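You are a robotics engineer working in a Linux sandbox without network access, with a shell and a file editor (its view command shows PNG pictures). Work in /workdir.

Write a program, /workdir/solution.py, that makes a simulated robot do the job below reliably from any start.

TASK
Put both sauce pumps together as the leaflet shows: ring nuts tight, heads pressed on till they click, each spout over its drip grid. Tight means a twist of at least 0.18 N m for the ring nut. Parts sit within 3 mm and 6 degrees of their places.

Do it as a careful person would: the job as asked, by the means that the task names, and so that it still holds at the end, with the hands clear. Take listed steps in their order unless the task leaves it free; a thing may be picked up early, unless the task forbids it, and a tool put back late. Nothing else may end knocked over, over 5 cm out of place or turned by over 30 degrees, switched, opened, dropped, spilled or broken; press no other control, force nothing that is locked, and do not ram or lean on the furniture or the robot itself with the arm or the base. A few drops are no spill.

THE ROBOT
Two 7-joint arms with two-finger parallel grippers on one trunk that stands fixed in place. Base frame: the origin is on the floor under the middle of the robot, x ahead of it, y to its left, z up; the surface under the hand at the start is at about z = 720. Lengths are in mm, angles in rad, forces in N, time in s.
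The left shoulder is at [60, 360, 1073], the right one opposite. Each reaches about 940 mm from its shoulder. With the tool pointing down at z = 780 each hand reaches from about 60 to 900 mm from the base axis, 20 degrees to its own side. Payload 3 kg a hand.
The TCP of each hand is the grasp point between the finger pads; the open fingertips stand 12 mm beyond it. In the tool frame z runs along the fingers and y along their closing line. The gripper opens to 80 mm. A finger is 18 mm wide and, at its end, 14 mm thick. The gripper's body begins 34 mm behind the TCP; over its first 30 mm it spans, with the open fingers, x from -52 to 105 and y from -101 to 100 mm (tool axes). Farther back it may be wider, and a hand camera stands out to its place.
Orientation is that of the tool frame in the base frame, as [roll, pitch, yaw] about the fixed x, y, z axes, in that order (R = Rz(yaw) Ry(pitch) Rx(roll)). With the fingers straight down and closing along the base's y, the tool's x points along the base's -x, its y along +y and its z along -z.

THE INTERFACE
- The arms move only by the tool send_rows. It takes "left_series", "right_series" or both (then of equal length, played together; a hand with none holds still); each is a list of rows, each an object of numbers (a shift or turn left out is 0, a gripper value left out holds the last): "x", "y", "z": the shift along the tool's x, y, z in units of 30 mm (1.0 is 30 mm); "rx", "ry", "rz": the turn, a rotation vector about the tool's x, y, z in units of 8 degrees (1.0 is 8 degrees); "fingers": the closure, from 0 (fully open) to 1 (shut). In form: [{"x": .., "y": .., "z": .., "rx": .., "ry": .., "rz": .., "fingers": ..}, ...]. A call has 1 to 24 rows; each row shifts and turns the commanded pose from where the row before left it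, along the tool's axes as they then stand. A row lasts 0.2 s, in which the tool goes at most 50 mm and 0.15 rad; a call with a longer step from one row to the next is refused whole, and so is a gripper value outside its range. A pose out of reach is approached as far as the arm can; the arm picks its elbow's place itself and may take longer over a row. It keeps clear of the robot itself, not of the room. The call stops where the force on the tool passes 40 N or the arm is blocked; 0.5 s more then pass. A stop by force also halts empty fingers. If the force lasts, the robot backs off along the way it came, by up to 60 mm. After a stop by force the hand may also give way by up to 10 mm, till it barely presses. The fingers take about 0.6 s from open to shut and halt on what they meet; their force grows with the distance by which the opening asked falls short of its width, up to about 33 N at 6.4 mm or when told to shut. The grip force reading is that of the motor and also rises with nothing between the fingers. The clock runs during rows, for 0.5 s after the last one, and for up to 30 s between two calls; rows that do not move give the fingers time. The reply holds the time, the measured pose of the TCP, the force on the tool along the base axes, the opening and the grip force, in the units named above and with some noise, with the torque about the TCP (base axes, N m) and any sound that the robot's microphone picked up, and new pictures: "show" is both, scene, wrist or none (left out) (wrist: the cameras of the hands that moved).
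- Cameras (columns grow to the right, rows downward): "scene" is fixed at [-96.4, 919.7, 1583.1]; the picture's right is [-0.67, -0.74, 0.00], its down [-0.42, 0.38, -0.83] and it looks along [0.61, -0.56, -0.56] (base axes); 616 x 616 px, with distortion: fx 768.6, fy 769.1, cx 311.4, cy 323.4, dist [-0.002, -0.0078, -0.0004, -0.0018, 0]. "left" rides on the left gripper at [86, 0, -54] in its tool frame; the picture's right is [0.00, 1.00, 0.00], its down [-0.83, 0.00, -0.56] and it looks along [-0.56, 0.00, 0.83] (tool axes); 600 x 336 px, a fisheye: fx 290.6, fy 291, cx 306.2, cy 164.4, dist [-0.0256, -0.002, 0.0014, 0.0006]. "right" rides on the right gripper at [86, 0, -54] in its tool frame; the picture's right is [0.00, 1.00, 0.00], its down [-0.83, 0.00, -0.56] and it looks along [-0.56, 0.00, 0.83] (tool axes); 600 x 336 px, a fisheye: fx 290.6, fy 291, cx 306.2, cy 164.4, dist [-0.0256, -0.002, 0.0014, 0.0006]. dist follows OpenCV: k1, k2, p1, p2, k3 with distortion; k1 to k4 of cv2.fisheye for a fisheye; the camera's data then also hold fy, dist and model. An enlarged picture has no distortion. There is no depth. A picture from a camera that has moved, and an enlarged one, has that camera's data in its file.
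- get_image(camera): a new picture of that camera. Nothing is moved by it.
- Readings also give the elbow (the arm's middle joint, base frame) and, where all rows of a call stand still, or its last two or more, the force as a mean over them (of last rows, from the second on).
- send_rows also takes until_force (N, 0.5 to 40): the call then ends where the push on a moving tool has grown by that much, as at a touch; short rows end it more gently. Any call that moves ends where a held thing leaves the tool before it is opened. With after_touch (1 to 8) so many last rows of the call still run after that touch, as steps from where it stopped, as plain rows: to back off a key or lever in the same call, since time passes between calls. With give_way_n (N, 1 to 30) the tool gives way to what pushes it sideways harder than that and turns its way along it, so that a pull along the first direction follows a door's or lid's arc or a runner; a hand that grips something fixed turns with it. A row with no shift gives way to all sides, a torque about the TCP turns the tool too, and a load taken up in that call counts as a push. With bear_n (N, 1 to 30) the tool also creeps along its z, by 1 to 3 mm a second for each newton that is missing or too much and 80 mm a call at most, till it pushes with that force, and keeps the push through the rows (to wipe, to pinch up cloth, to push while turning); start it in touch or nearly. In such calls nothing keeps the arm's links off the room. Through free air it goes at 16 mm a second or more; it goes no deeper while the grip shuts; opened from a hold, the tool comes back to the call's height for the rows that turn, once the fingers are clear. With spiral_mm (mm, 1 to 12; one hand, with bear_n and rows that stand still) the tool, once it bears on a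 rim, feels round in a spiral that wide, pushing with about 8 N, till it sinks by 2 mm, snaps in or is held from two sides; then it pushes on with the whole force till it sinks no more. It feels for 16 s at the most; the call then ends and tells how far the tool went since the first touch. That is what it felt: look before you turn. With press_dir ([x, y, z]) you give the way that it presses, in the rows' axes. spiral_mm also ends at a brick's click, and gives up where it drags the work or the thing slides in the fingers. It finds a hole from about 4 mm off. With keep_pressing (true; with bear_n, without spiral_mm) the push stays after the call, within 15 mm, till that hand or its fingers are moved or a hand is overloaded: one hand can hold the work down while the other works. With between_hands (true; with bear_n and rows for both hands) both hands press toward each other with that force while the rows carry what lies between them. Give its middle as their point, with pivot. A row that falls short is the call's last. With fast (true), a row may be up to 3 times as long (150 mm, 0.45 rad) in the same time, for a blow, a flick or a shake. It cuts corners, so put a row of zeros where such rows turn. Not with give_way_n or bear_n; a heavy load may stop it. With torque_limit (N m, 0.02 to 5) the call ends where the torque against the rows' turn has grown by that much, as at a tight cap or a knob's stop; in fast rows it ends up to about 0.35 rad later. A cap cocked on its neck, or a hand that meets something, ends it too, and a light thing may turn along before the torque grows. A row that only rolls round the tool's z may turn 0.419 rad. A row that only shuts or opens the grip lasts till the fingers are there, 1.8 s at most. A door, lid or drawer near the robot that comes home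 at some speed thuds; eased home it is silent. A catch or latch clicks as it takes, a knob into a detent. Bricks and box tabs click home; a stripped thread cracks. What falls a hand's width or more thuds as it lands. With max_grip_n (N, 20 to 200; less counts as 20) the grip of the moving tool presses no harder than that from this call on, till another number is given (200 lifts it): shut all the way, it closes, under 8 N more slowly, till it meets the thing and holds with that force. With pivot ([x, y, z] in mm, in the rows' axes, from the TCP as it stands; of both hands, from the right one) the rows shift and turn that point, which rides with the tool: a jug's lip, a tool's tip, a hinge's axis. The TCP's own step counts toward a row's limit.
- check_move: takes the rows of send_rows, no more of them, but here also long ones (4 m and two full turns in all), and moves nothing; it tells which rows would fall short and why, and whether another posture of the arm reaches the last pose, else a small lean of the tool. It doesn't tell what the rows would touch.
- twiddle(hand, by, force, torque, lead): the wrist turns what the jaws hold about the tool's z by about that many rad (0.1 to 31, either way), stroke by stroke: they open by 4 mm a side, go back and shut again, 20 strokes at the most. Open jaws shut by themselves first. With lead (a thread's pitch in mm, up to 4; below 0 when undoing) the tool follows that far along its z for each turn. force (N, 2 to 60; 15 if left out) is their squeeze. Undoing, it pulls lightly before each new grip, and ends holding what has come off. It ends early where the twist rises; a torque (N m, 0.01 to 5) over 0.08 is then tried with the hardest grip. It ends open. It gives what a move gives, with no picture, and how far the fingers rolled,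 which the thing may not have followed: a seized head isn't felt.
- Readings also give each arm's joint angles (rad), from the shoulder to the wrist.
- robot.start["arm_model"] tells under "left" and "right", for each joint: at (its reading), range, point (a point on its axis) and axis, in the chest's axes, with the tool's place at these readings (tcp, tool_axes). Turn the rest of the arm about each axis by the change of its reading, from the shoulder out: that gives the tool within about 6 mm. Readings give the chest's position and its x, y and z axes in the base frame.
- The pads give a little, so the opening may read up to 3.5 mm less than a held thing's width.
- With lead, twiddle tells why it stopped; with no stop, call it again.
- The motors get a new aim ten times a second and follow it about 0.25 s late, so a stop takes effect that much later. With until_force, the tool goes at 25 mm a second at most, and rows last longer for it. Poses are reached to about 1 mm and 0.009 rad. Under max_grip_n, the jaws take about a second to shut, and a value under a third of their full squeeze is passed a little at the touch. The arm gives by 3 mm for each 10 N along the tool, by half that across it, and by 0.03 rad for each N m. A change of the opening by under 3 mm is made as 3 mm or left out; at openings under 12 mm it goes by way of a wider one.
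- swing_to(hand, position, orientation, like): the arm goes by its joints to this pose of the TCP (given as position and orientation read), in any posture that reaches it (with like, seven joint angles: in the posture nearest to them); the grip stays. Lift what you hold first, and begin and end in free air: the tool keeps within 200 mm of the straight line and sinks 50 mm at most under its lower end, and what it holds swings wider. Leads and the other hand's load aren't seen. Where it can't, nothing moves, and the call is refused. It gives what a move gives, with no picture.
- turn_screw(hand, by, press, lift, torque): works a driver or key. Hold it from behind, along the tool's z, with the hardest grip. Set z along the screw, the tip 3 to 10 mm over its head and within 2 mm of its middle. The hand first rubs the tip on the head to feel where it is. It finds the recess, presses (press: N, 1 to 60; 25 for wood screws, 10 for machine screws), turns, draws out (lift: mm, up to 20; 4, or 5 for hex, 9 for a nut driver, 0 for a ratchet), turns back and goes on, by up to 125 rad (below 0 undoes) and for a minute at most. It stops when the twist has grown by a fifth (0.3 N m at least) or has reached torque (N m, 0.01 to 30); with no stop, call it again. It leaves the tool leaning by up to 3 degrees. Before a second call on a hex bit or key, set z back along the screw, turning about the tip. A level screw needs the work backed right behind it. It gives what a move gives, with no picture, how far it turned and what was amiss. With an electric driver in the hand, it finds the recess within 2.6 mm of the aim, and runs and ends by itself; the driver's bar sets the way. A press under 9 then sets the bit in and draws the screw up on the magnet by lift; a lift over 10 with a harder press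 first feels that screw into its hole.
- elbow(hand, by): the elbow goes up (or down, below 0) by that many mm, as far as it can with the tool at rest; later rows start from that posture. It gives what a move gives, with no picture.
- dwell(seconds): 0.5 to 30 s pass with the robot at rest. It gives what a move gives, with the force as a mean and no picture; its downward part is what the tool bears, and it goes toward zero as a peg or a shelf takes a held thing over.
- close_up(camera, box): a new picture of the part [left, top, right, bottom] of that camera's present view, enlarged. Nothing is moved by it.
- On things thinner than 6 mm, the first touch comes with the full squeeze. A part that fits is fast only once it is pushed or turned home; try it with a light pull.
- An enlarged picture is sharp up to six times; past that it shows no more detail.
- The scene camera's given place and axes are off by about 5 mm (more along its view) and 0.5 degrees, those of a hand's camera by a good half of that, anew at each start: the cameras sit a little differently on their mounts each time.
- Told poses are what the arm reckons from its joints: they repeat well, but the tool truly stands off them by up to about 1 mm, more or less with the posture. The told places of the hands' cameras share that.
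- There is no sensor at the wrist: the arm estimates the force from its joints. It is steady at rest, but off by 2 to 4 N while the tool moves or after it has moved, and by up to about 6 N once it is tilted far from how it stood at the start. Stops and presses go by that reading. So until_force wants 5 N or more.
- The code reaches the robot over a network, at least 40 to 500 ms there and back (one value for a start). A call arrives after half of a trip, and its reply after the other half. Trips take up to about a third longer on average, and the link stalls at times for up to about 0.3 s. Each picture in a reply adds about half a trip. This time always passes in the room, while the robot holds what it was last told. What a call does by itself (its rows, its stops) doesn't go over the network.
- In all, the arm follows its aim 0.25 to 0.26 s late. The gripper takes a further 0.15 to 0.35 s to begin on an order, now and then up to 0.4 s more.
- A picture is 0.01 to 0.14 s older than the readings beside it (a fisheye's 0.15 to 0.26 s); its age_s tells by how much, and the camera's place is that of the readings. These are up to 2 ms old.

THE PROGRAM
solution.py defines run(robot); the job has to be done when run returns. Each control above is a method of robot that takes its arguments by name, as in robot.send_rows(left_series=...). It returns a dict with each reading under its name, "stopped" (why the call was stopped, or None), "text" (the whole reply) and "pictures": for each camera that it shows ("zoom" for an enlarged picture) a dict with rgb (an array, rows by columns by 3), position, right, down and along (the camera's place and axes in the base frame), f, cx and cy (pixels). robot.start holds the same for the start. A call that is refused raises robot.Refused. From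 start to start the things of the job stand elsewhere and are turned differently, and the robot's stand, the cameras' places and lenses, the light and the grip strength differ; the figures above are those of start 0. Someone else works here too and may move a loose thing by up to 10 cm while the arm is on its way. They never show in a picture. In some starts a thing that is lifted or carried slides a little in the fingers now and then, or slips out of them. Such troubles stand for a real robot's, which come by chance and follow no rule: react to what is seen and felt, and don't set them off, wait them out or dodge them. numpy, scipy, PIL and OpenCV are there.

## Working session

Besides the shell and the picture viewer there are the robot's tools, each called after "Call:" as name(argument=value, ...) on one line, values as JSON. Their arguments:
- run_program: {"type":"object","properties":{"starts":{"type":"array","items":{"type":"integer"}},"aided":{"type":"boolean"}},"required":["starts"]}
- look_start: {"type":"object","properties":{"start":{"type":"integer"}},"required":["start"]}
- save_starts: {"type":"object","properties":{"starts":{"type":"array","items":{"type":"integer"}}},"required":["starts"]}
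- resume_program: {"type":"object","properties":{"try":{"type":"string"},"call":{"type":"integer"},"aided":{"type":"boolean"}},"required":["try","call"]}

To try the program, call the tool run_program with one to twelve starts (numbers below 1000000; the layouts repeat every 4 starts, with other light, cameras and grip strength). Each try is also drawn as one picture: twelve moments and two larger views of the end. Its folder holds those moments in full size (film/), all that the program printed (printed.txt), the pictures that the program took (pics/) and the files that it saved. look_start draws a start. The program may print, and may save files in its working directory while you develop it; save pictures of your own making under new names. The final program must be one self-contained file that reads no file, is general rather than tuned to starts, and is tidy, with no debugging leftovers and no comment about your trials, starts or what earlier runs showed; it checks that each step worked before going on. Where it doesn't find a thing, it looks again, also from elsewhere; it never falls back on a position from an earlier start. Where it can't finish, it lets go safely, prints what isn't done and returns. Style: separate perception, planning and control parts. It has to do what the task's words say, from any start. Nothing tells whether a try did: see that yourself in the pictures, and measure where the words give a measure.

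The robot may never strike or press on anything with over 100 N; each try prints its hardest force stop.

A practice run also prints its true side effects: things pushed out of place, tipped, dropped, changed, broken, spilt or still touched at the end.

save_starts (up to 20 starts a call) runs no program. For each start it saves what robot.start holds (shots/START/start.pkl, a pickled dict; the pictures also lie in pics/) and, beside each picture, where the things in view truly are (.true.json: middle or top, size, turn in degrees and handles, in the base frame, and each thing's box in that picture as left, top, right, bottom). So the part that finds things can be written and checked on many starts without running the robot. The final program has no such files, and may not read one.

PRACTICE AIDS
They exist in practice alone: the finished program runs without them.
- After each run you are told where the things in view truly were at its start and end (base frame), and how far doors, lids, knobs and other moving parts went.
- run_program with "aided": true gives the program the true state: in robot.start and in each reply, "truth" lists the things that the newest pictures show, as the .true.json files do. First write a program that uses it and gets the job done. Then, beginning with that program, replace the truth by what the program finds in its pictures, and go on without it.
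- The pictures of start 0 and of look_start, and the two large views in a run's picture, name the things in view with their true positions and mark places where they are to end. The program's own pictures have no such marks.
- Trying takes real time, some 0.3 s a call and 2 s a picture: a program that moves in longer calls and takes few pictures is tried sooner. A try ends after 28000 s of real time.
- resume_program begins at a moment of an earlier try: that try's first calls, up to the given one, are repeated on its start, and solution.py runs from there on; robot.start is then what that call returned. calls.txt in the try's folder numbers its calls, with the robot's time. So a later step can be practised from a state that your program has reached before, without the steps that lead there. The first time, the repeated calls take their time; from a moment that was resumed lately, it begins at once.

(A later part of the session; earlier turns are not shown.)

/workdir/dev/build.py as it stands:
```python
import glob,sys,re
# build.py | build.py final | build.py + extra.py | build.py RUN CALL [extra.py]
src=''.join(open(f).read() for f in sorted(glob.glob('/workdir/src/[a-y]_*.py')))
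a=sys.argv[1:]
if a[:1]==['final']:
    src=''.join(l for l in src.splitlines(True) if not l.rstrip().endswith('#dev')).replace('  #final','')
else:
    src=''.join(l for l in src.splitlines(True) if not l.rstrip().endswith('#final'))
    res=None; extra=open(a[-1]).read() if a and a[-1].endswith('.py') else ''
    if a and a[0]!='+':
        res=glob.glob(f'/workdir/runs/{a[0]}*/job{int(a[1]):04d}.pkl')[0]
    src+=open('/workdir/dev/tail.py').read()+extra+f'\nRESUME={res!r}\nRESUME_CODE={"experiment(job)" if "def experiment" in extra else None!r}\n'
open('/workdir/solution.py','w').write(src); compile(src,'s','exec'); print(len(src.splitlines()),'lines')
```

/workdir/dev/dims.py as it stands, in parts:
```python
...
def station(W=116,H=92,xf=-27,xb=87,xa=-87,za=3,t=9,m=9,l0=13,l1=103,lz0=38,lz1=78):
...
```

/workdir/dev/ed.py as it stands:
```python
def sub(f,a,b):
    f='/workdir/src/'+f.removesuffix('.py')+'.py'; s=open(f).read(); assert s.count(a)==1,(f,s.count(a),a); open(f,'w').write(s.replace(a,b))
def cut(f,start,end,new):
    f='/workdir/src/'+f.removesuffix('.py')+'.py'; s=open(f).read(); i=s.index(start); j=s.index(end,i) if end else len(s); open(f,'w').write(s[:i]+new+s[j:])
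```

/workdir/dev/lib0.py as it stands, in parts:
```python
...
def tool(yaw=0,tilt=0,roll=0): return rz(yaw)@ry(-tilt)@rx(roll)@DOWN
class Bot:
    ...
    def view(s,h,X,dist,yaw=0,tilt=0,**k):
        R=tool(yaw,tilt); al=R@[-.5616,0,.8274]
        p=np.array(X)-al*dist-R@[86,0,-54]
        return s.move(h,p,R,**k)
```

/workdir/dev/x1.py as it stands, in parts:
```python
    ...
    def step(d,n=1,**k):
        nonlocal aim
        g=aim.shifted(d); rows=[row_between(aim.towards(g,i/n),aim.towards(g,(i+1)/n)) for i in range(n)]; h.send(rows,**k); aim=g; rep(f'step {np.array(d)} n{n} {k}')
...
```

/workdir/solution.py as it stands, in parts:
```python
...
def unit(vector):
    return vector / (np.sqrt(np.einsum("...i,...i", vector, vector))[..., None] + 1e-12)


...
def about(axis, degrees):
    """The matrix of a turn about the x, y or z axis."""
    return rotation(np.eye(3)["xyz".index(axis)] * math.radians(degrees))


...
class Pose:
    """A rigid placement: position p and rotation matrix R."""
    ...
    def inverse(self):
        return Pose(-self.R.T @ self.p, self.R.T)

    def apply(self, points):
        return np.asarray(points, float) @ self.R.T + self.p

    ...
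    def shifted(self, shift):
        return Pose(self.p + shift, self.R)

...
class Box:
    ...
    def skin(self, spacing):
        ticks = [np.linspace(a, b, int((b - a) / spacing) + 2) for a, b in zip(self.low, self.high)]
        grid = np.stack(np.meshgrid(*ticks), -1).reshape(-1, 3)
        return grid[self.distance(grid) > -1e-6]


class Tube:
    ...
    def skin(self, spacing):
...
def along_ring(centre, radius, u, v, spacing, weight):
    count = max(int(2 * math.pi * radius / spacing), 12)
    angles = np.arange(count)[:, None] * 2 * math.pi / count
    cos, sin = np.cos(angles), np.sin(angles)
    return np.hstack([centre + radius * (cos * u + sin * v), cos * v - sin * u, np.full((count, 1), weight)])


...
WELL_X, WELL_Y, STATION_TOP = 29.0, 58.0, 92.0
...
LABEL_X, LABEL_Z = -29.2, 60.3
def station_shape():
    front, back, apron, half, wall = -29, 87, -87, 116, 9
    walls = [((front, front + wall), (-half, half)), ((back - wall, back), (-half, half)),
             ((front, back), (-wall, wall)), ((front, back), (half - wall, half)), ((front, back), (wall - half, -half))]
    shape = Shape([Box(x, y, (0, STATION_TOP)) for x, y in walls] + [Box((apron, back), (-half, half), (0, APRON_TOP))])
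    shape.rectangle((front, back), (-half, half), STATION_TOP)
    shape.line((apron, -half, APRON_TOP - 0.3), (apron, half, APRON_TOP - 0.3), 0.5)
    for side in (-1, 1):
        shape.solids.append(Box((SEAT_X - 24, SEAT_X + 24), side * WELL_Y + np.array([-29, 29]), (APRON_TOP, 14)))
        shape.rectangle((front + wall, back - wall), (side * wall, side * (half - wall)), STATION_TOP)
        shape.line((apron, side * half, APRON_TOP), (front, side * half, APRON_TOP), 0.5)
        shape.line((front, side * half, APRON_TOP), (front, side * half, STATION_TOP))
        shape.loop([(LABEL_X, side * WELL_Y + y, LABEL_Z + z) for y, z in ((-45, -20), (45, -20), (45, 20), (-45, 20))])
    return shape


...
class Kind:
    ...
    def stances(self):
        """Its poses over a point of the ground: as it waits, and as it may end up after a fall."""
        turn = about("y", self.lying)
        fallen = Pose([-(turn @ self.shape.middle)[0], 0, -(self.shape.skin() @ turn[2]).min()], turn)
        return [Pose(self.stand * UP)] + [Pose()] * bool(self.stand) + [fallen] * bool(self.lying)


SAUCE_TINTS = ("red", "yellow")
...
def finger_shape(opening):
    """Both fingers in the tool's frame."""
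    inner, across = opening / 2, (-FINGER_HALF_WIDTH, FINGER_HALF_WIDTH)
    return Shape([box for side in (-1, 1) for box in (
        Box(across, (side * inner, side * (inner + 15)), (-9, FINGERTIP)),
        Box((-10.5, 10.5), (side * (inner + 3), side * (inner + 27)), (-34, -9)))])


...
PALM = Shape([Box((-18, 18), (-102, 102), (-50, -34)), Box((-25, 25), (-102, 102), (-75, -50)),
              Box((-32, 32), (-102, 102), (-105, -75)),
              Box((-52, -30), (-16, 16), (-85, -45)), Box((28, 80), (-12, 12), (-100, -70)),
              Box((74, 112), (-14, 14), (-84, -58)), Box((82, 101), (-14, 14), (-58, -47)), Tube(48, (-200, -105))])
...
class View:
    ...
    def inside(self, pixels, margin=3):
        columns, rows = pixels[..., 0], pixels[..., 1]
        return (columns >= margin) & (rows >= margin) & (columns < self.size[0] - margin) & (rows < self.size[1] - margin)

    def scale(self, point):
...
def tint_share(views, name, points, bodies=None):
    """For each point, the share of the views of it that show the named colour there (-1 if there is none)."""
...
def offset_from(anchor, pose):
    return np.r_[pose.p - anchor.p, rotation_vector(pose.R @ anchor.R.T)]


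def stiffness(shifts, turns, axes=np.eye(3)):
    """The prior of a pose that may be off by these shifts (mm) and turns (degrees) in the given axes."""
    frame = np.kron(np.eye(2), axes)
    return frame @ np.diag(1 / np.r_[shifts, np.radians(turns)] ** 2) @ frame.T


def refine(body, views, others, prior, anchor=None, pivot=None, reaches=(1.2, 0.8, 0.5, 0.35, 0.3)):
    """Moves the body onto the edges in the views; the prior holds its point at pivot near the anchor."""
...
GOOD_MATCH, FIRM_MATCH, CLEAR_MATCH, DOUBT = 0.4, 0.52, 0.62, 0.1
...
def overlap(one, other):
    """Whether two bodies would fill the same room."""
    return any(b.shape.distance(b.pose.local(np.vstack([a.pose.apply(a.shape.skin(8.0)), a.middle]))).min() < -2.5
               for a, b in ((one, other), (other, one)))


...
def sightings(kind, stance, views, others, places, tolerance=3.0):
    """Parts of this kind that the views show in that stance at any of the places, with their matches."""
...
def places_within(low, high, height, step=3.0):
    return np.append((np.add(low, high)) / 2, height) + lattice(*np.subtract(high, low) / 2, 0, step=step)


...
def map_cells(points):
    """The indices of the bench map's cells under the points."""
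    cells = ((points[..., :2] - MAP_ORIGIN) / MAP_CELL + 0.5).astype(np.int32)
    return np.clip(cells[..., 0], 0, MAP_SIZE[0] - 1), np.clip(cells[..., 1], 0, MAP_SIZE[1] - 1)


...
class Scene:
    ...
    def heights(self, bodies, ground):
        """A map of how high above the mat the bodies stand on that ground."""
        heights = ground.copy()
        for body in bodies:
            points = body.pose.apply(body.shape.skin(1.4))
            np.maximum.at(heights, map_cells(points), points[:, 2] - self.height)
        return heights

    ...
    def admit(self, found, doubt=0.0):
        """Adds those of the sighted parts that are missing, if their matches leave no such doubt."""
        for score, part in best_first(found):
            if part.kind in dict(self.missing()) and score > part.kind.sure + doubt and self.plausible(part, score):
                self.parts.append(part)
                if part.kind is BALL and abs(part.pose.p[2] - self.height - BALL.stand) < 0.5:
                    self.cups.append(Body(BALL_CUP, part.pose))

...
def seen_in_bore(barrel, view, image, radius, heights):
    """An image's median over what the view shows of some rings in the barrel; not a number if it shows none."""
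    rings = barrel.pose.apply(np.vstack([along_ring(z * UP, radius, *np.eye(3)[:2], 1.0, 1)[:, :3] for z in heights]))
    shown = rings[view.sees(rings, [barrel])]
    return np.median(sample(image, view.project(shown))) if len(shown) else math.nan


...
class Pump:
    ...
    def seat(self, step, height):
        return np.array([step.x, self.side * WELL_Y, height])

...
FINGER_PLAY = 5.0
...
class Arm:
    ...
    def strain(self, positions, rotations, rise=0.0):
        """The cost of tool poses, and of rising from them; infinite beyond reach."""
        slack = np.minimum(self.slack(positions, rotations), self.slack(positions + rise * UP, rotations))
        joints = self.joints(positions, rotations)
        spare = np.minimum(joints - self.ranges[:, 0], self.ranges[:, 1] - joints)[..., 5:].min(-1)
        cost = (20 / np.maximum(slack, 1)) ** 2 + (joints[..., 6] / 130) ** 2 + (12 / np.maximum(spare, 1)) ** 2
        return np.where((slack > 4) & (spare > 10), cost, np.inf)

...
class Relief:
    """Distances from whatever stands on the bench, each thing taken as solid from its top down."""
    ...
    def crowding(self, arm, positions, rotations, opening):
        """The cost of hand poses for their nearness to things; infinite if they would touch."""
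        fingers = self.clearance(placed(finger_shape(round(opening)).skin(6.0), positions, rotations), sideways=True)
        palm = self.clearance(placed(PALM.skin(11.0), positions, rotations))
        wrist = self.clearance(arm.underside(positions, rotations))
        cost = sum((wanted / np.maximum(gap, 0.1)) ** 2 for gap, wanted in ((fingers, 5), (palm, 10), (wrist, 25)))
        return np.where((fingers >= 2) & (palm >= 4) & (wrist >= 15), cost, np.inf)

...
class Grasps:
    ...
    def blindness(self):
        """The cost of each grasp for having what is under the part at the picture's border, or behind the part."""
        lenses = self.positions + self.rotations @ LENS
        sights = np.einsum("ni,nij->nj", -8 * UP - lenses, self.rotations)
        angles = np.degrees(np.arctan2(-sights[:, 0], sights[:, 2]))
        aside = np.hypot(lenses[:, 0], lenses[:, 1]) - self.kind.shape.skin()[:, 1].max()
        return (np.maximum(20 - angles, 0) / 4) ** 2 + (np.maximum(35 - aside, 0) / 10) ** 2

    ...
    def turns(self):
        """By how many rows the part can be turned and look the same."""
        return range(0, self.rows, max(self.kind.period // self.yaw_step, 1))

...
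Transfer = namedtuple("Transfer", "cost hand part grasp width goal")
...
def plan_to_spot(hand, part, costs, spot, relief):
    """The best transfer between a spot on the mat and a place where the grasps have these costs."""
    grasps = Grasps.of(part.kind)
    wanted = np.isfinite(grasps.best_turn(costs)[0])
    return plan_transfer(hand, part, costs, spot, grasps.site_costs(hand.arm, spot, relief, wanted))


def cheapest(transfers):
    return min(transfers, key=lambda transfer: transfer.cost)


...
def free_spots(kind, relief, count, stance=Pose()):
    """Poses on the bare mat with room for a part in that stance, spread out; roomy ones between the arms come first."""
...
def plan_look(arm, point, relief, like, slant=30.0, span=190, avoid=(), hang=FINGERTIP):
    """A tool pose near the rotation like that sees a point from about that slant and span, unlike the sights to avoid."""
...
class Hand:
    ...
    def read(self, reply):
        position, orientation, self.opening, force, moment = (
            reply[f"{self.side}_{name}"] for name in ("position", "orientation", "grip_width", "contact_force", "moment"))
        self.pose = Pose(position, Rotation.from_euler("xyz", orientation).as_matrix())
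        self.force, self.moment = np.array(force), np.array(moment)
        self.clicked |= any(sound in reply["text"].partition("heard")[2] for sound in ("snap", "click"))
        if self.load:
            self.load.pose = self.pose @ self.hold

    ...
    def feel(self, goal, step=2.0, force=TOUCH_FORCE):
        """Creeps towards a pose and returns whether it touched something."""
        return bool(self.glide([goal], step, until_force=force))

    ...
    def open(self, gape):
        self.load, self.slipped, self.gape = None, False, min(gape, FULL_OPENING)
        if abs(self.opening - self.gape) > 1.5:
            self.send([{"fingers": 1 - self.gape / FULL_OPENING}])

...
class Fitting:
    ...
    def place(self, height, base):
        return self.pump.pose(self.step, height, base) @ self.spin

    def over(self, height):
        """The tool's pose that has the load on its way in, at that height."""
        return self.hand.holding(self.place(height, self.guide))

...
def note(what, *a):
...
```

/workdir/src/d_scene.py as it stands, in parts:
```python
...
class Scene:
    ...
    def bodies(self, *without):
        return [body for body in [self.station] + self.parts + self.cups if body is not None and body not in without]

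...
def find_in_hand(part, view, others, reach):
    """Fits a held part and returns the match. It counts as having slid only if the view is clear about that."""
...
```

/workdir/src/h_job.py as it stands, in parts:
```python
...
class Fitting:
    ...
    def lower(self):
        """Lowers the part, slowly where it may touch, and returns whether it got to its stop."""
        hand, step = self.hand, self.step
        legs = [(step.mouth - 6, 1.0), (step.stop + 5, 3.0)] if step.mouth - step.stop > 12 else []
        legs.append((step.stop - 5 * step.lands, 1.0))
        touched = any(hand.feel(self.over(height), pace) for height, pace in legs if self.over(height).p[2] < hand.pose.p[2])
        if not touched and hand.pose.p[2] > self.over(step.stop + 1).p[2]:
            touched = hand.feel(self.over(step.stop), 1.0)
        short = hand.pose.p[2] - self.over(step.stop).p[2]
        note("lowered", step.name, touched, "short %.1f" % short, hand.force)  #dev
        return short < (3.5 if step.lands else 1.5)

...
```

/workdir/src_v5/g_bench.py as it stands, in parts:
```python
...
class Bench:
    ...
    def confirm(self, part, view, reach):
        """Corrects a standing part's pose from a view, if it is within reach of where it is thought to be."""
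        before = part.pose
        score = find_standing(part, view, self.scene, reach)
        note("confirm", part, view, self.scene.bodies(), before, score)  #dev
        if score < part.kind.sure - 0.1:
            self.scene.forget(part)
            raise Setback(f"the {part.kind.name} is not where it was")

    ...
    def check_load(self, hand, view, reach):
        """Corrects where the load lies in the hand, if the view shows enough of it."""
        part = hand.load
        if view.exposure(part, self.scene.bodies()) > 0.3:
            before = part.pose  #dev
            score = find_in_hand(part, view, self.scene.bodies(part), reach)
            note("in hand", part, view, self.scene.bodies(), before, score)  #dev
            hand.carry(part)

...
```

```bash
cd /workdir/dev; python3 - <<'EOF'
from ed import *
sub('h_job','return short < (3.5 if step.lands else 1.5)','return short < (3.5 if step.lands else 2.2)')
EOF
cd ..; sed -n 236,408p src/e_planning.py; sed -n 438,470p src/e_planning.py; sed -n 1,32p src/a_geometry.py
```

```text
        for mishap in relief.mishaps:
            near = np.linalg.norm(positions - mishap.p, axis=1) < 40
            costs += 4 * near * np.exp((np.einsum("nij,ij->n", rotations, mishap.R) - 3) / 0.15)
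        return costs

    def blindness(self):
        """The cost of each grasp for having what is under the part at the picture's border, or behind the part."""
        lenses = self.positions + self.rotations @ LENS
        sights = np.einsum("ni,nij->nj", -8 * UP - lenses, self.rotations)
        angles = np.degrees(np.arctan2(-sights[:, 0], sights[:, 2]))
        aside = np.hypot(lenses[:, 0], lenses[:, 1]) - self.kind.shape.skin()[:, 1].max()
        return (np.maximum(20 - angles, 0) / 4) ** 2 + (np.maximum(35 - aside, 0) / 10) ** 2

    def fitting_costs(self, arm, goal, relief):
        """The cost of each grasp with the part at its goal, over the whole stroke if it is screwed down there."""
        costs = FITTING_CARE * self.site_costs(arm, goal.pose, relief).reshape(self.rows, -1)
        costs = np.max([np.roll(costs, turn, 0) for turn in range(self.kind.stroke // self.yaw_step + 1)], axis=0).ravel()
        return costs + self.blindness()

    def turns(self):
        """By how many rows the part can be turned and look the same."""
        return range(0, self.rows, max(self.kind.period // self.yaw_step, 1))

    def best_turn(self, costs):
        """For each grasp, the least of the costs over the turns that leave the part looking the same."""
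        rolled = np.array([np.roll(costs.reshape(self.rows, -1), -turn, 0).ravel() for turn in self.turns()])
        return rolled.min(0), np.array(self.turns())[rolled.argmin(0)] * self.yaw_step


def depth_of_grasp(part, tool):
    """How far below a part's top the fingertips are."""
    return part.crown[2] - tool.apply(finger_shape(round(part.kind.widths[0])).skin(10.0))[:, 2].min()


# A goal is where a part is to go, with the fitted parts that the hand need not avoid there.
Goal = namedtuple("Goal", "pose passed")
Transfer = namedtuple("Transfer", "cost hand part grasp width goal")


def plan_transfer(hand, part, source_costs, goal, goal_costs):
    """The best way for a hand to take a part to a goal, given what each grasp costs at either end."""
    grasps = Grasps.of(part.kind)
    goal_costs, turns = grasps.best_turn(goal_costs)
    costs = source_costs + goal_costs + grasps.costs
    best = int(costs.argmin())
    return Transfer(costs[best], hand, part, grasps.pose(best), grasps.widths[best], goal @ Pose(R=about("z", turns[best])))


def plan_to_spot(hand, part, costs, spot, relief):
    """The best transfer between a spot on the mat and a place where the grasps have these costs."""
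    grasps = Grasps.of(part.kind)
    wanted = np.isfinite(grasps.best_turn(costs)[0])
    return plan_transfer(hand, part, costs, spot, grasps.site_costs(hand.arm, spot, relief, wanted))


def cheapest(transfers):
    return min(transfers, key=lambda transfer: transfer.cost)


def route_cost(route):
    return sum(transfer.cost for transfer in route) + TRANSFER_COST * (len(route) - 1)


def free_spots(kind, relief, count, stance=Pose()):
    """Poses on the bare mat with room for a part in that stance, spread out; roomy ones between the arms come first."""
    skin, spots = stance.apply(kind.shape.skin(5.0)), []
    bare = ndimage.distance_transform_edt(relief.heights == 0) * MAP_CELL
    level = ndimage.distance_transform_edt(relief.heights <= 0) * MAP_CELL
    borne = (level if kind is LID else bare) > 3
    places = map_points(relief.base).reshape(*MAP_SIZE, 3)[::2, ::2][bare[::2, ::2] > 8 + 0.12 * kind.shape.extent]
    for yaw in (150, 180, 210) if stance.lean else range(0, kind.period, 15) if kind.period else [0]:
        turned = skin @ about("z", yaw).T
        foot = turned[skin[:, 2] < 0.5][::3]
        left = places[borne[map_cells(places[:, None] + foot)].all(1)]
        room = relief.clearance(left[:, None] + turned[::4] + 2 * UP, sideways=True)
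        worth = np.minimum(room, 45) - 0.05 * np.linalg.norm(left[:, :2] - BETWEEN_ARMS, axis=1)
        pose = Pose(R=about("z", yaw)) @ stance
        spots += [(value, pose.shifted(place)) for value, place, gap in zip(worth, left, room) if gap >= 4]
    chosen = []
    for _, spot in best_first(spots):
        if len(chosen) < count and all(spot.distance(other) > 25 for other in chosen):
            chosen.append(spot)
    return chosen


def plan_route(hands, part, goal, relief):
    """The transfers that take a part to its goal: one, or two with a new grip on the mat between them."""
    grasps = Grasps.of(part.kind)
    sources = {hand: grasps.site_costs(hand.arm, part.pose, relief) for hand in hands}
    arrivals = {hand: grasps.fitting_costs(hand.arm, goal, relief) for hand in hands}
    route = [cheapest(plan_transfer(hand, part, sources[hand], goal.pose, arrivals[hand]) for hand in hands)]
    finisher = min(hands, key=lambda hand: arrivals[hand].min())
    least = min((costs + grasps.costs).min() for costs in sources.values()) + (arrivals[finisher] + grasps.costs).min()
    if least + TRANSFER_COST + 1 < route_cost(route):
        for spot in free_spots(part.kind, relief, 12):
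            first = cheapest(plan_to_spot(hand, part, sources[hand], spot, relief) for hand in hands)
            if first.cost + TRANSFER_COST < route_cost(route):
                second = plan_to_spot(finisher, part, arrivals[finisher], spot, relief)
                route = min(route, [first, second], key=route_cost)
    return route


def plan_any_route(hands, part, goal, relief):
    """A route that, if need be, begins by laying a toppled part down with its top towards the robot."""
    route = plan_route(hands, part, goal, relief)
    if route_cost(route) > 8 * TRANSFER_COST and not part.upright:
        sources = {hand: Grasps.of(part.kind).site_costs(hand.arm, part.pose, relief) for hand in hands}
        for spot in free_spots(part.kind, relief, 3, part.kind.stances[-1]):
            first = cheapest(plan_to_spot(hand, part, sources[hand], spot, relief) for hand in hands)
            if first.cost < route_cost(route):
                route = min(route, [first] + plan_route(hands, Part(part.kind, spot), goal, relief), key=route_cost)
    return route


def plan_aside(hands, scene, neighbour, route):
    """A transfer that sets a part down out of the way of a route."""
    grasps, relief = Grasps.of(neighbour.kind), Relief(scene, neighbour)
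    for transfer in route:
        relief.reserve(transfer.goal.apply(transfer.part.shape.skin(5.0)))
        for pose in (transfer.part.pose, transfer.goal):
            tool = pose @ transfer.grasp
            limb = np.vstack([tool.apply(PALM.skin(11.0)), transfer.hand.arm.underside(tool.p, tool.R) - 30 * UP])
            relief.reserve(limb[limb[:, 2] < neighbour.crown[2] + 15])
    sources = {hand: grasps.site_costs(hand.arm, neighbour.pose, relief) for hand in hands}
    return min((plan_to_spot(hand, neighbour, sources[hand], spot, relief)
                for spot in free_spots(neighbour.kind, relief, 6) for hand in hands), key=lambda t: t.cost, default=None)


def plan_move(hands, scene, part, goal):
    """The transfers that take a part to its goal, after any that set hindering neighbours aside.

    Their cost is infinite if there is no way."""
    route = plan_any_route(hands, part, goal, Relief(scene, part, *goal.passed))
    loose = [other for other in scene.parts if other is not part and not other.fitted and not other.kind.stand]
    loose.sort(key=lambda other: min(other.pose.distance(part.pose), other.pose.distance(goal.pose)))
    for group in [[other] for other in loose[:5]] + [loose[:2], loose[:4]]:
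        if route_cost(route) > (3 + len(group)) * TRANSFER_COST:
            freed = plan_any_route(hands, part, goal, Relief(scene, part, *group, *goal.passed))
            if route_cost(freed) + len(group) * (TRANSFER_COST + 1) < route_cost(route):
                asides = [plan_aside(hands, scene, neighbour, freed) for neighbour in group]
                route = min(route, asides + freed, key=route_cost) if all(asides) else route
    return route


def hand_cost(hand, tool, relief):
    """The cost of one pose of a hand that is about to let go."""
    return float(hand.arm.strain(tool.p, tool.R, rise=60) + relief.crowding(hand.arm, tool.p[None], tool.R[None], hand.gape)[0])


def plan_put_back(hand, scene, origin):
    """Where to stand the load as it now lies in the hand: where it came from, or on a free spot."""
    kind, relief = hand.load.kind, Relief(scene, hand.load)
    spots = [origin] + ([] if kind.stand else free_spots(kind, relief, 6))
    goals = [spot @ Pose(R=about("z", yaw)) for spot in spots for yaw in range(0, 360, kind.period or 20)]
    return min(goals, key=lambda goal: hand_cost(hand, hand.holding(goal), relief) + goal.distance(origin) / 100
               + goal.angle(origin) / 100)


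@functools.lru_cache(maxsize=None)
def looking_poses():
    """Tool poses about a point that have it in the camera's picture, with the directions and lengths of their sight."""
    positions, rotations, sights, spans = [], [], [], []
    for yaw, tilt in itertools.product(range(0, 360, YAW_STEP), range(-40, 21, 10)):
        turn = tool_rotation(yaw, tilt)
        for angle, span in itertools.product(np.radians([20, 30, 40]), (150, 190, 240, 300, 380)):
            sight = turn @ [-math.sin(angle), 0, math.cos(angle)]
            positions.append(-span * sight - turn @ LENS)
            rotations.append(turn)
            sights.append(sight)
            spans.append(span)
    return np.array(positions), np.array(rotations), np.array(sights), np.array(spans)


def plan_carry(arm, relief, start, end, points):
    """The poses by which a loaded hand that fills the points keeps low and over the bare mat; none if it cannot."""
    tops = ndimage.maximum_filter(relief.heights, int(2 * CARRY_GAP / MAP_CELL) + 1)
    littered = ndimage.distance_transform_edt((relief.heights >= 0) & (relief.heights < 1)) * MAP_CELL < 35
    least, ways = relief.base + np.maximum(tops + CARRY_GAP, CARRY_HEIGHT), [(np.inf, [])]
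    turn = wrap(end.yaw - start.yaw)
    for turn, bow in itertools.product((turn, turn - math.copysign(360, turn)), range(-120, 121, 30)):
        poses = sweep(start, end, turn, bow)
        positions, rotations = np.array([pose.p for pose in poses]), np.array([pose.R for pose in poses])
        cloud = np.hstack([placed(points, positions, rotations), arm.underside(positions, rotations)])
        heights = positions[:, 2] + (least[map_cells(cloud)] - cloud[..., 2]).max(1)
        heights[[0, -1]] = np.maximum(heights[[0, -1]], [start.p[2], end.p[2]])
        apart = np.abs(np.subtract.outer(*[np.arange(len(poses))] * 2))
        positions[:, 2] = (heights - 25 * np.maximum(apart - 1, 0)).max(1)
        jumps = np.abs(np.diff(arm.wrist(positions, rotations)[1])).max() > 30
        if np.isfinite(arm.strain(positions, rotations)).all() and not jumps:
            cells = map_cells(positions)
            cost = positions[:, 2].mean() + 2 * len(poses) + 4 * littered[cells].sum() + 8 * (relief.heights[cells] < 0).sum()
            ways.append((cost, [Pose(*pose) for pose in zip(positions, rotations)] + [end]))
    return min(ways, key=lambda way: way[0])[1]


def plan_way(arm, relief, start, end, points):
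    """The two poses between which a hand that fills the points has to swing on its way; none if it can go straight."""
    poses = [start.towards(end, share) for share in np.linspace(0, 1, 12)]
    cloud = np.array([pose.apply(points) for pose in poses])
    if start.distance(end) < 200 and start.angle(end) < 50:
        room = relief.clearance(cloud)
        if room.min() >= min(15, max(min(room[0], room[-1]) - 1, 4)):
            return []
    height = relief.top + SWING_SAG + max(pose.p[2] - held[:, 2].min() for pose, held in zip(poses, cloud))
    return [arm.within_reach(pose.raised(max(height - pose.p[2], 0))) for pose in (start, end)]
import functools
import itertools
import math
from collections import namedtuple
from dataclasses import dataclass

import cv2
import numpy as np
from scipy import ndimage
from scipy.spatial.transform import Rotation

# ======================================================================================
# GEOMETRY
# ======================================================================================

UP = np.array([0.0, 0.0, 1.0])


def unit(vector):
    return vector / (np.sqrt(np.einsum("...i,...i", vector, vector))[..., None] + 1e-12)


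def rotation(vector):
    """The matrix of a rotation vector (rad)."""
    return Rotation.from_rotvec(vector).as_matrix()


def rotation_vector(matrix):
    return Rotation.from_matrix(matrix).as_rotvec()


def about(axis, degrees):
```

```bash
cd /workdir; python3 - <<'EOF'
f='src/a_geometry.py'; s=open(f).read()
if not s.startswith('"""'):
    s='''"""Puts the two sauce pumps together, step by step as the leaflet shows.

Perception fits models of the station and the parts to the edges in the hand cameras' pictures.
Planning picks the arm, the grasp and the way for each part, with a new grip on the mat where one is needed.
Control fetches the part, lines it up by sight, lowers it by touch, fastens it and checks its place;
after a setback it looks for what has gone astray and takes the step up anew.

Lengths are in millimetres, forces in newtons and torques in newton metres."""

'''+s
    open(f,'w').write(s)
EOF
python3 dev/build.py final; python3 -m pyflakes solution.py 2>&1 | head; awk 'length>130{print FILENAME":"FNR": "length}' solution.py; grep -n "note(\|checkpoint\|#dev\|#final\|open(\|TODO\|start [0-9]" solution.py | grep -v "hand.open\|def open"; python3 - <<'EOF'
import ast,re,collections
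s=open('/workdir/solution.py').read(); t=ast.parse(s)
names=collections.Counter(re.findall(r'[A-Za-z_]\w*',s))
defs=[n.name for n in ast.walk(t) if isinstance(n,(ast.FunctionDef,ast.ClassDef))]
defs+=[n.id for n in ast.walk(t) if isinstance(n,ast.Name) and isinstance(n.ctx,ast.Store)]
defs+=[n.attr for n in ast.walk(t) if isinstance(n,ast.Attribute) and isinstance(n.ctx,ast.Store)]
defs+=[n.arg for n in ast.walk(t) if isinstance(n,ast.arg)]
print([d for d in set(defs) if names[d]<2])
for f in ast.walk(t):
    if isinstance(f,ast.FunctionDef):
        st={n.id for n in ast.walk(f) if isinstance(n,ast.Name) and isinstance(n.ctx,ast.Store)}|{a.arg for a in f.args.args}
        ld={n.id for n in ast.walk(f) if isinstance(n,ast.Name) and isinstance(n.ctx,ast.Load)}
        u=st-ld-{'_','self'}
        if u: print(f.name,u)
import itertools
print(collections.Counter(len(l)//10*10 for l in s.split('\n') if len(l)>=110))
EOF
ls runs/030_start51 | grep -v "^[opv][0-9]\|^job"; ls runs/030_start51/film runs/030_start51/pics | head -30; tail -5 runs/030_start51/calls.txt | cut -c1-200
```

```text
2209 lines
python3.13: No module named pyflakes
['run', '__matmul__']
confirm {'before'}
check_load {'score'}
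Counter({110: 91, 120: 39})
calls.txt
film
film.png
log.txt
pics
printed.txt
solution.py
survey0033.pkl
runs/030_start51/film:
00_0s.png
01_35s.png
02_103s.png
03_150s.png
04_222s.png
05_310s.png
06_474s.png
07_654s.png
08_809s.png
09_946s.png
10_1163s.png
11_1314s.png

runs/030_start51/pics:
000_left.json
000_left.png
000_right.json
000_right.png
000_scene.json
000_scene.png
006_zoom.json
006_zoom.png
009_zoom.json
009_zoom.png
013_zoom.json
013_zoom.png
018_zoom.json
018_zoom.png
021_zoom.json
925 1309.5 s send_rows
926 1310.4 s send_rows
927 1310.5 s close_up
928 1311.8 s send_rows
929 1314.3 s swing_to
```

```bash
cd /workdir/dev; python3 - <<'EOF'
from ed import *
sub('g_bench','''        before = part.pose
        score = find_standing''','''        before = part.pose  #dev
        score = find_standing''')
sub('g_bench','''            score = find_in_hand(part, view, self.scene.bodies(part), reach)
''','''            score = find_in_hand(part, view, self.scene.bodies(part), reach)  #dev
            find_in_hand(part, view, self.scene.bodies(part), reach)  #final
''')
EOF
cd ..; awk 'length>120 && !/#dev$/{print FILENAME":"FNR":"$0}' src/*.py | sed 's/^src\/\(.\)_[a-z]*.py/\1/'
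```

```text
a:256:            pieces = [along_ring(centre, radius, *np.eye(3)[:2], spacing, weight) for centre, radius, weight in self.rings]
b:15:             ((front, back), (-wall, wall)), ((front, back), (half - wall, half)), ((front, back), (wall - half, -half))]
b:133:COLLAR = Kind("portion collar", collar_shape(), "light", cross_of(9, 9, 11), lying=90, sure=0.55, floor=2.5, widths=(22,))
c:61:        return (columns >= margin) & (rows >= margin) & (columns < self.size[0] - margin) & (rows < self.size[1] - margin)
d:140:        priors += [(view, stiffness((0.4,) * 3, (0.04,) * 3), offset_from(view.screens[0].pose, view.tool)) for view in views]
d:254:        pushed = [other for other in self.parts if score > CLEAR_MATCH and not other.fitted and other.kind is not part.kind]
d:255:        clear = self.ground[map_cells(part.middle)] < 1 and not any(overlap(part, other) for other in self.bodies(*pushed))
d:312:                self.admit(sightings(kind, kind.stances[0], views, self.bodies(), places_within(*self.area, self.height)))
d:318:        points = self.station.pose.apply([(LABEL_X, side * WELL_Y + y, LABEL_Z + z) for y in (-30, 0, 30) for z in (-14, 14)])
d:345:    refine(body, [view], others, stiffness((8, 0.7, 8), (0.5, 10, 2 * spin), axes), anchor, tool.p, (0.8, 0.6, 0.4, 0.3, 0.3))
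d:427:    coils, wall = (seen_in_bore(barrel, view, ribbing, *band) for band in ((11.7, range(40, 57)), (12.6, range(64, 80))))
e:104:        points = [wrist + side * across - back * unit(wrist) for side in range(-90, 91, 30) for back in (-30, 10, 50, 110)]
e:122:        return np.degrees(np.stack([heading, lean, none, bend, none, math.pi - lean - bend - tilt, np.radians(twist)], -1))
e:212:            hand = np.vstack([finger_shape(round(width + 2 * play)).skin(8.0) for play in (2, FINGER_PLAY)] + [PALM.skin(20.0)])
e:252:        costs = np.max([np.roll(costs, turn, 0) for turn in range(self.kind.stroke // self.yaw_step + 1)], axis=0).ravel()
e:281:    return Transfer(costs[best], hand, part, grasps.pose(best), grasps.widths[best], goal @ Pose(R=about("z", turns[best])))
e:361:                for spot in free_spots(neighbour.kind, relief, 6) for hand in hands), key=lambda t: t.cost, default=None)
e:382:    return float(hand.arm.strain(tool.p, tool.R, rise=60) + relief.crowding(hand.arm, tool.p[None], tool.R[None], hand.gape)[0])
e:410:    """A tool pose near the rotation like that sees a point from about that slant and span, unlike the sights to avoid."""
e:431:    """Poses from start to end that turn by so many degrees about the upright and bow sideways by so many millimetres."""
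e:435:    return [pose.turned(about("z", share * turn), pose.p).shifted(4 * share * (1 - share) * bow * side) for share, pose in poses]
e:455:            cost = positions[:, 2].mean() + 2 * len(poses) + 4 * littered[cells].sum() + 8 * (relief.heights[cells] < 0).sum()
f:48:            reply[f"{self.side}_{name}"] for name in ("position", "orientation", "grip_width", "contact_force", "moment"))
g:51:        pose = plan_look(hand.arm, point, Relief(self.scene, hand.load), hand.pose.R if like is None else like, **wishes)
h:40:        self.part.pose, self.part.seat = self.place(self.step.rest, self.guide), self.pump.seat(self.step, self.step.rest)
h:55:        self.hand, self.part, self.spin = self.transfer.hand, self.transfer.part, goal.pose.inverse() @ self.transfer.goal
h:96:        touched = any(hand.feel(self.over(height), pace) for height, pace in legs if self.over(height).p[2] < hand.pose.p[2])
```

```bash
cd /workdir/dev; python3 t7.py 0 1 > before.txt 2>&1 & cd /workdir/dev; wait; cp -r ../src ../src_v6; cat > e14.py <<'EOF'
from ed import *
A,B,C,D,E,F,G,H='a_geometry b_models c_vision d_scene e_planning f_control g_bench h_job'.split()
sub(A,'''            pieces = [along_ring(centre, radius, *np.eye(3)[:2], spacing, weight) for centre, radius, weight in self.rings]
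''','''            pieces = [along_ring(centre, radius, *np.eye(3)[:2], spacing, weight)
                      for centre, radius, weight in self.rings]
''')
sub(B,'''    walls = [((front, front + wall), (-half, half)), ((back - wall, back), (-half, half)),
             ((front, back), (-wall, wall)), ((front, back), (half - wall, half)), ((front, back), (wall - half, -half))]
''','''    walls = [(x, (-half, half)) for x in ((front, front + wall), (back - wall, back))]
    walls += [((front, back), y) for y in ((-wall, wall), (half - wall, half), (wall - half, -half))]
''')
sub(B,'lying=90, sure=0.55, floor=2.5, widths=(22,))','lying=90, sure=0.55,\n              floor=2.5, widths=(22,))')
sub(C,'''        columns, rows = pixels[..., 0], pixels[..., 1]
        return (columns >= margin) & (rows >= margin) & (columns < self.size[0] - margin) & (rows < self.size[1] - margin)
''','''        columns, rows, (right, bottom) = pixels[..., 0], pixels[..., 1], self.size - margin
        return (columns >= margin) & (rows >= margin) & (columns < right) & (rows < bottom)
''')
sub(D,'offset_from(view.screens[0].pose, view.tool)) for view in views]','offset_from(view.screens[0].pose, view.tool))\n                   for view in views]')
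sub(D,'''        pushed = [other for other in self.parts if score > CLEAR_MATCH and not other.fitted and other.kind is not part.kind]
        clear = self.ground[map_cells(part.middle)] < 1 and not any(overlap(part, other) for other in self.bodies(*pushed))
        return doubts < 2 and clear
''','''        movable = [other for other in self.parts if not other.fitted and other.kind is not part.kind]
        others = self.bodies(*movable) if score > CLEAR_MATCH else self.bodies()
        clear = self.ground[map_cells(part.middle)] < 1 and not any(overlap(part, other) for other in others)
        return doubts < 2 and clear
''')
sub(D,'''                self.admit(sightings(kind, kind.stances[0], views, self.bodies(), places_within(*self.area, self.height)))
''','''                places = places_within(*self.area, self.height)
                self.admit(sightings(kind, kind.stances[0], views, self.bodies(), places))
''')
sub(D,'''        points = self.station.pose.apply([(LABEL_X, side * WELL_Y + y, LABEL_Z + z) for y in (-30, 0, 30) for z in (-14, 14)])
        return max(SAUCE_TINTS, key=lambda tint: tint_share(views, tint, points).mean())
''','''        points = [(LABEL_X, side * WELL_Y + y, LABEL_Z + z) for y in (-30, 0, 30) for z in (-14, 14)]
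        return max(SAUCE_TINTS, key=lambda tint: tint_share(views, tint, self.station.pose.apply(points)).mean())
''')
sub(D,'''    refine(body, [view], others, stiffness((8, 0.7, 8), (0.5, 10, 2 * spin), axes), anchor, tool.p, (0.8, 0.6, 0.4, 0.3, 0.3))
''','''    prior = stiffness((8, 0.7, 8), (0.5, 10, 2 * spin), axes)
    refine(body, [view], others, prior, anchor, tool.p, reaches=(0.8, 0.6, 0.4, 0.3, 0.3))
''')
sub(D,'''    coils, wall = (seen_in_bore(barrel, view, ribbing, *band) for band in ((11.7, range(40, 57)), (12.6, range(64, 80))))
''','''    coils = seen_in_bore(barrel, view, ribbing, 11.7, range(40, 57))
    wall = seen_in_bore(barrel, view, ribbing, 12.6, range(64, 80))
''')
sub(E,'''back * unit(wrist) for side in range(-90, 91, 30) for back''','''back * unit(wrist)
                  for side in range(-90, 91, 30) for back''')
sub(E,'''        return np.degrees(np.stack([heading, lean, none, bend, none, math.pi - lean - bend - tilt, np.radians(twist)], -1))
''','''        nod = math.pi - lean - bend - tilt
        return np.degrees(np.stack([heading, lean, none, bend, none, nod, np.radians(twist)], -1))
''')
sub(E,'''            hand = np.vstack([finger_shape(round(width + 2 * play)).skin(8.0) for play in (2, FINGER_PLAY)] + [PALM.skin(20.0)])
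''','''            fingers = [finger_shape(round(width + 2 * play)).skin(8.0) for play in (2, FINGER_PLAY)]
            hand = np.vstack(fingers + [PALM.skin(20.0)])
''')
sub(E,'''        costs = np.max([np.roll(costs, turn, 0) for turn in range(self.kind.stroke // self.yaw_step + 1)], axis=0).ravel()
        return costs + self.blindness()
''','''        stroke = [np.roll(costs, turn, 0) for turn in range(self.kind.stroke // self.yaw_step + 1)]
        return np.max(stroke, axis=0).ravel() + self.blindness()
''')
sub(E,'''    return Transfer(costs[best], hand, part, grasps.pose(best), grasps.widths[best], goal @ Pose(R=about("z", turns[best])))
''','''    turned = goal @ Pose(R=about("z", turns[best]))
    return Transfer(costs[best], hand, part, grasps.pose(best), grasps.widths[best], turned)
''')
sub(E,'''    return min((plan_to_spot(hand, neighbour, sources[hand], spot, relief)
                for spot in free_spots(neighbour.kind, relief, 6) for hand in hands), key=lambda t: t.cost, default=None)
''','''    return cheapest(plan_to_spot(hand, neighbour, sources[hand], spot, relief)
                    for spot in free_spots(neighbour.kind, relief, 6) for hand in hands)
''')
sub(E,'    return min(transfers, key=lambda transfer: transfer.cost)\n','    return min(transfers, key=lambda transfer: transfer.cost, default=None)\n')
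sub(E,'''    return float(hand.arm.strain(tool.p, tool.R, rise=60) + relief.crowding(hand.arm, tool.p[None], tool.R[None], hand.gape)[0])
''','''    crowding = relief.crowding(hand.arm, tool.p[None], tool.R[None], hand.gape)[0]
    return float(hand.arm.strain(tool.p, tool.R, rise=60) + crowding)
''')
sub(E,'''    """A tool pose near the rotation like that sees a point from about that slant and span, unlike the sights to avoid."""
''','''    """A tool pose that sees a point from about that slant and span, and not along the sights to avoid.

    like is the rotation that it should keep near to."""
''')
sub(E,'''    """Poses from start to end that turn by so many degrees about the upright and bow sideways by so many millimetres."""
''','''    """Poses from start to end that turn by so many degrees about the upright and bow sideways by so much."""
''')
sub(E,'''.shifted(4 * share * (1 - share) * bow * side) for share, pose in poses]''','''.shifted(4 * share * (1 - share) * bow * side)
            for share, pose in poses]''')
sub(E,'''            cost = positions[:, 2].mean() + 2 * len(poses) + 4 * littered[cells].sum() + 8 * (relief.heights[cells] < 0).sum()
''','''            hazard = 4 * littered[cells].sum() + 8 * (relief.heights[cells] < 0).sum()
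            cost = positions[:, 2].mean() + 2 * len(poses) + hazard
''')
sub(F,'''        position, orientation, self.opening, force, moment = (
            reply[f"{self.side}_{name}"] for name in ("position", "orientation", "grip_width", "contact_force", "moment"))
''','''        names = "position", "orientation", "grip_width", "contact_force", "moment"
        position, orientation, self.opening, force, moment = (reply[f"{self.side}_{name}"] for name in names)
''')
sub(G,'''        pose = plan_look(hand.arm, point, Relief(self.scene, hand.load), hand.pose.R if like is None else like, **wishes)
''','''        like = hand.pose.R if like is None else like
        pose = plan_look(hand.arm, point, Relief(self.scene, hand.load), like, **wishes)
''')
sub(H,'''        self.part.pose, self.part.seat = self.place(self.step.rest, self.guide), self.pump.seat(self.step, self.step.rest)
''','''        self.part.pose = self.place(self.step.rest, self.guide)
        self.part.seat = self.pump.seat(self.step, self.step.rest)
''')
sub(H,'''        self.hand, self.part, self.spin = self.transfer.hand, self.transfer.part, goal.pose.inverse() @ self.transfer.goal
''','''        self.hand, self.part = self.transfer.hand, self.transfer.part
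        self.spin = goal.pose.inverse() @ self.transfer.goal
''')
sub(H,'''        touched = any(hand.feel(self.over(height), pace) for height, pace in legs if self.over(height).p[2] < hand.pose.p[2])
''','''        touched = any(hand.feel(self.over(height), pace)
                      for height, pace in legs if self.over(height).p[2] < hand.pose.p[2])
''')
EOF
python3 e14.py; python3 t7.py 0 1 > after.txt 2>&1; diff <(sed -E 's/[0-9.]+ ?s\b//g' before.txt) <(sed -E 's/[0-9.]+ ?s\b//g' after.txt) | head; wc -l before.txt; python3 build.py final; awk 'length>120{print FNR": "length": "$0}' ../solution.py
```

```text
22 before.txt
2228 lines
```

```bash
cd /workdir; python3 dev/build.py final; cp solution.py final_v1.py; grep -c "#dev\|#final\|note(\|checkpoint\|pickle\|import os" solution.py; python3 -c "
import solution as s; print(s.run, len(s.LEAFLET))"; rm -rf __pycache__
```

```text
2228 lines
0
<function run at 0x7f276b51d580> 9
```

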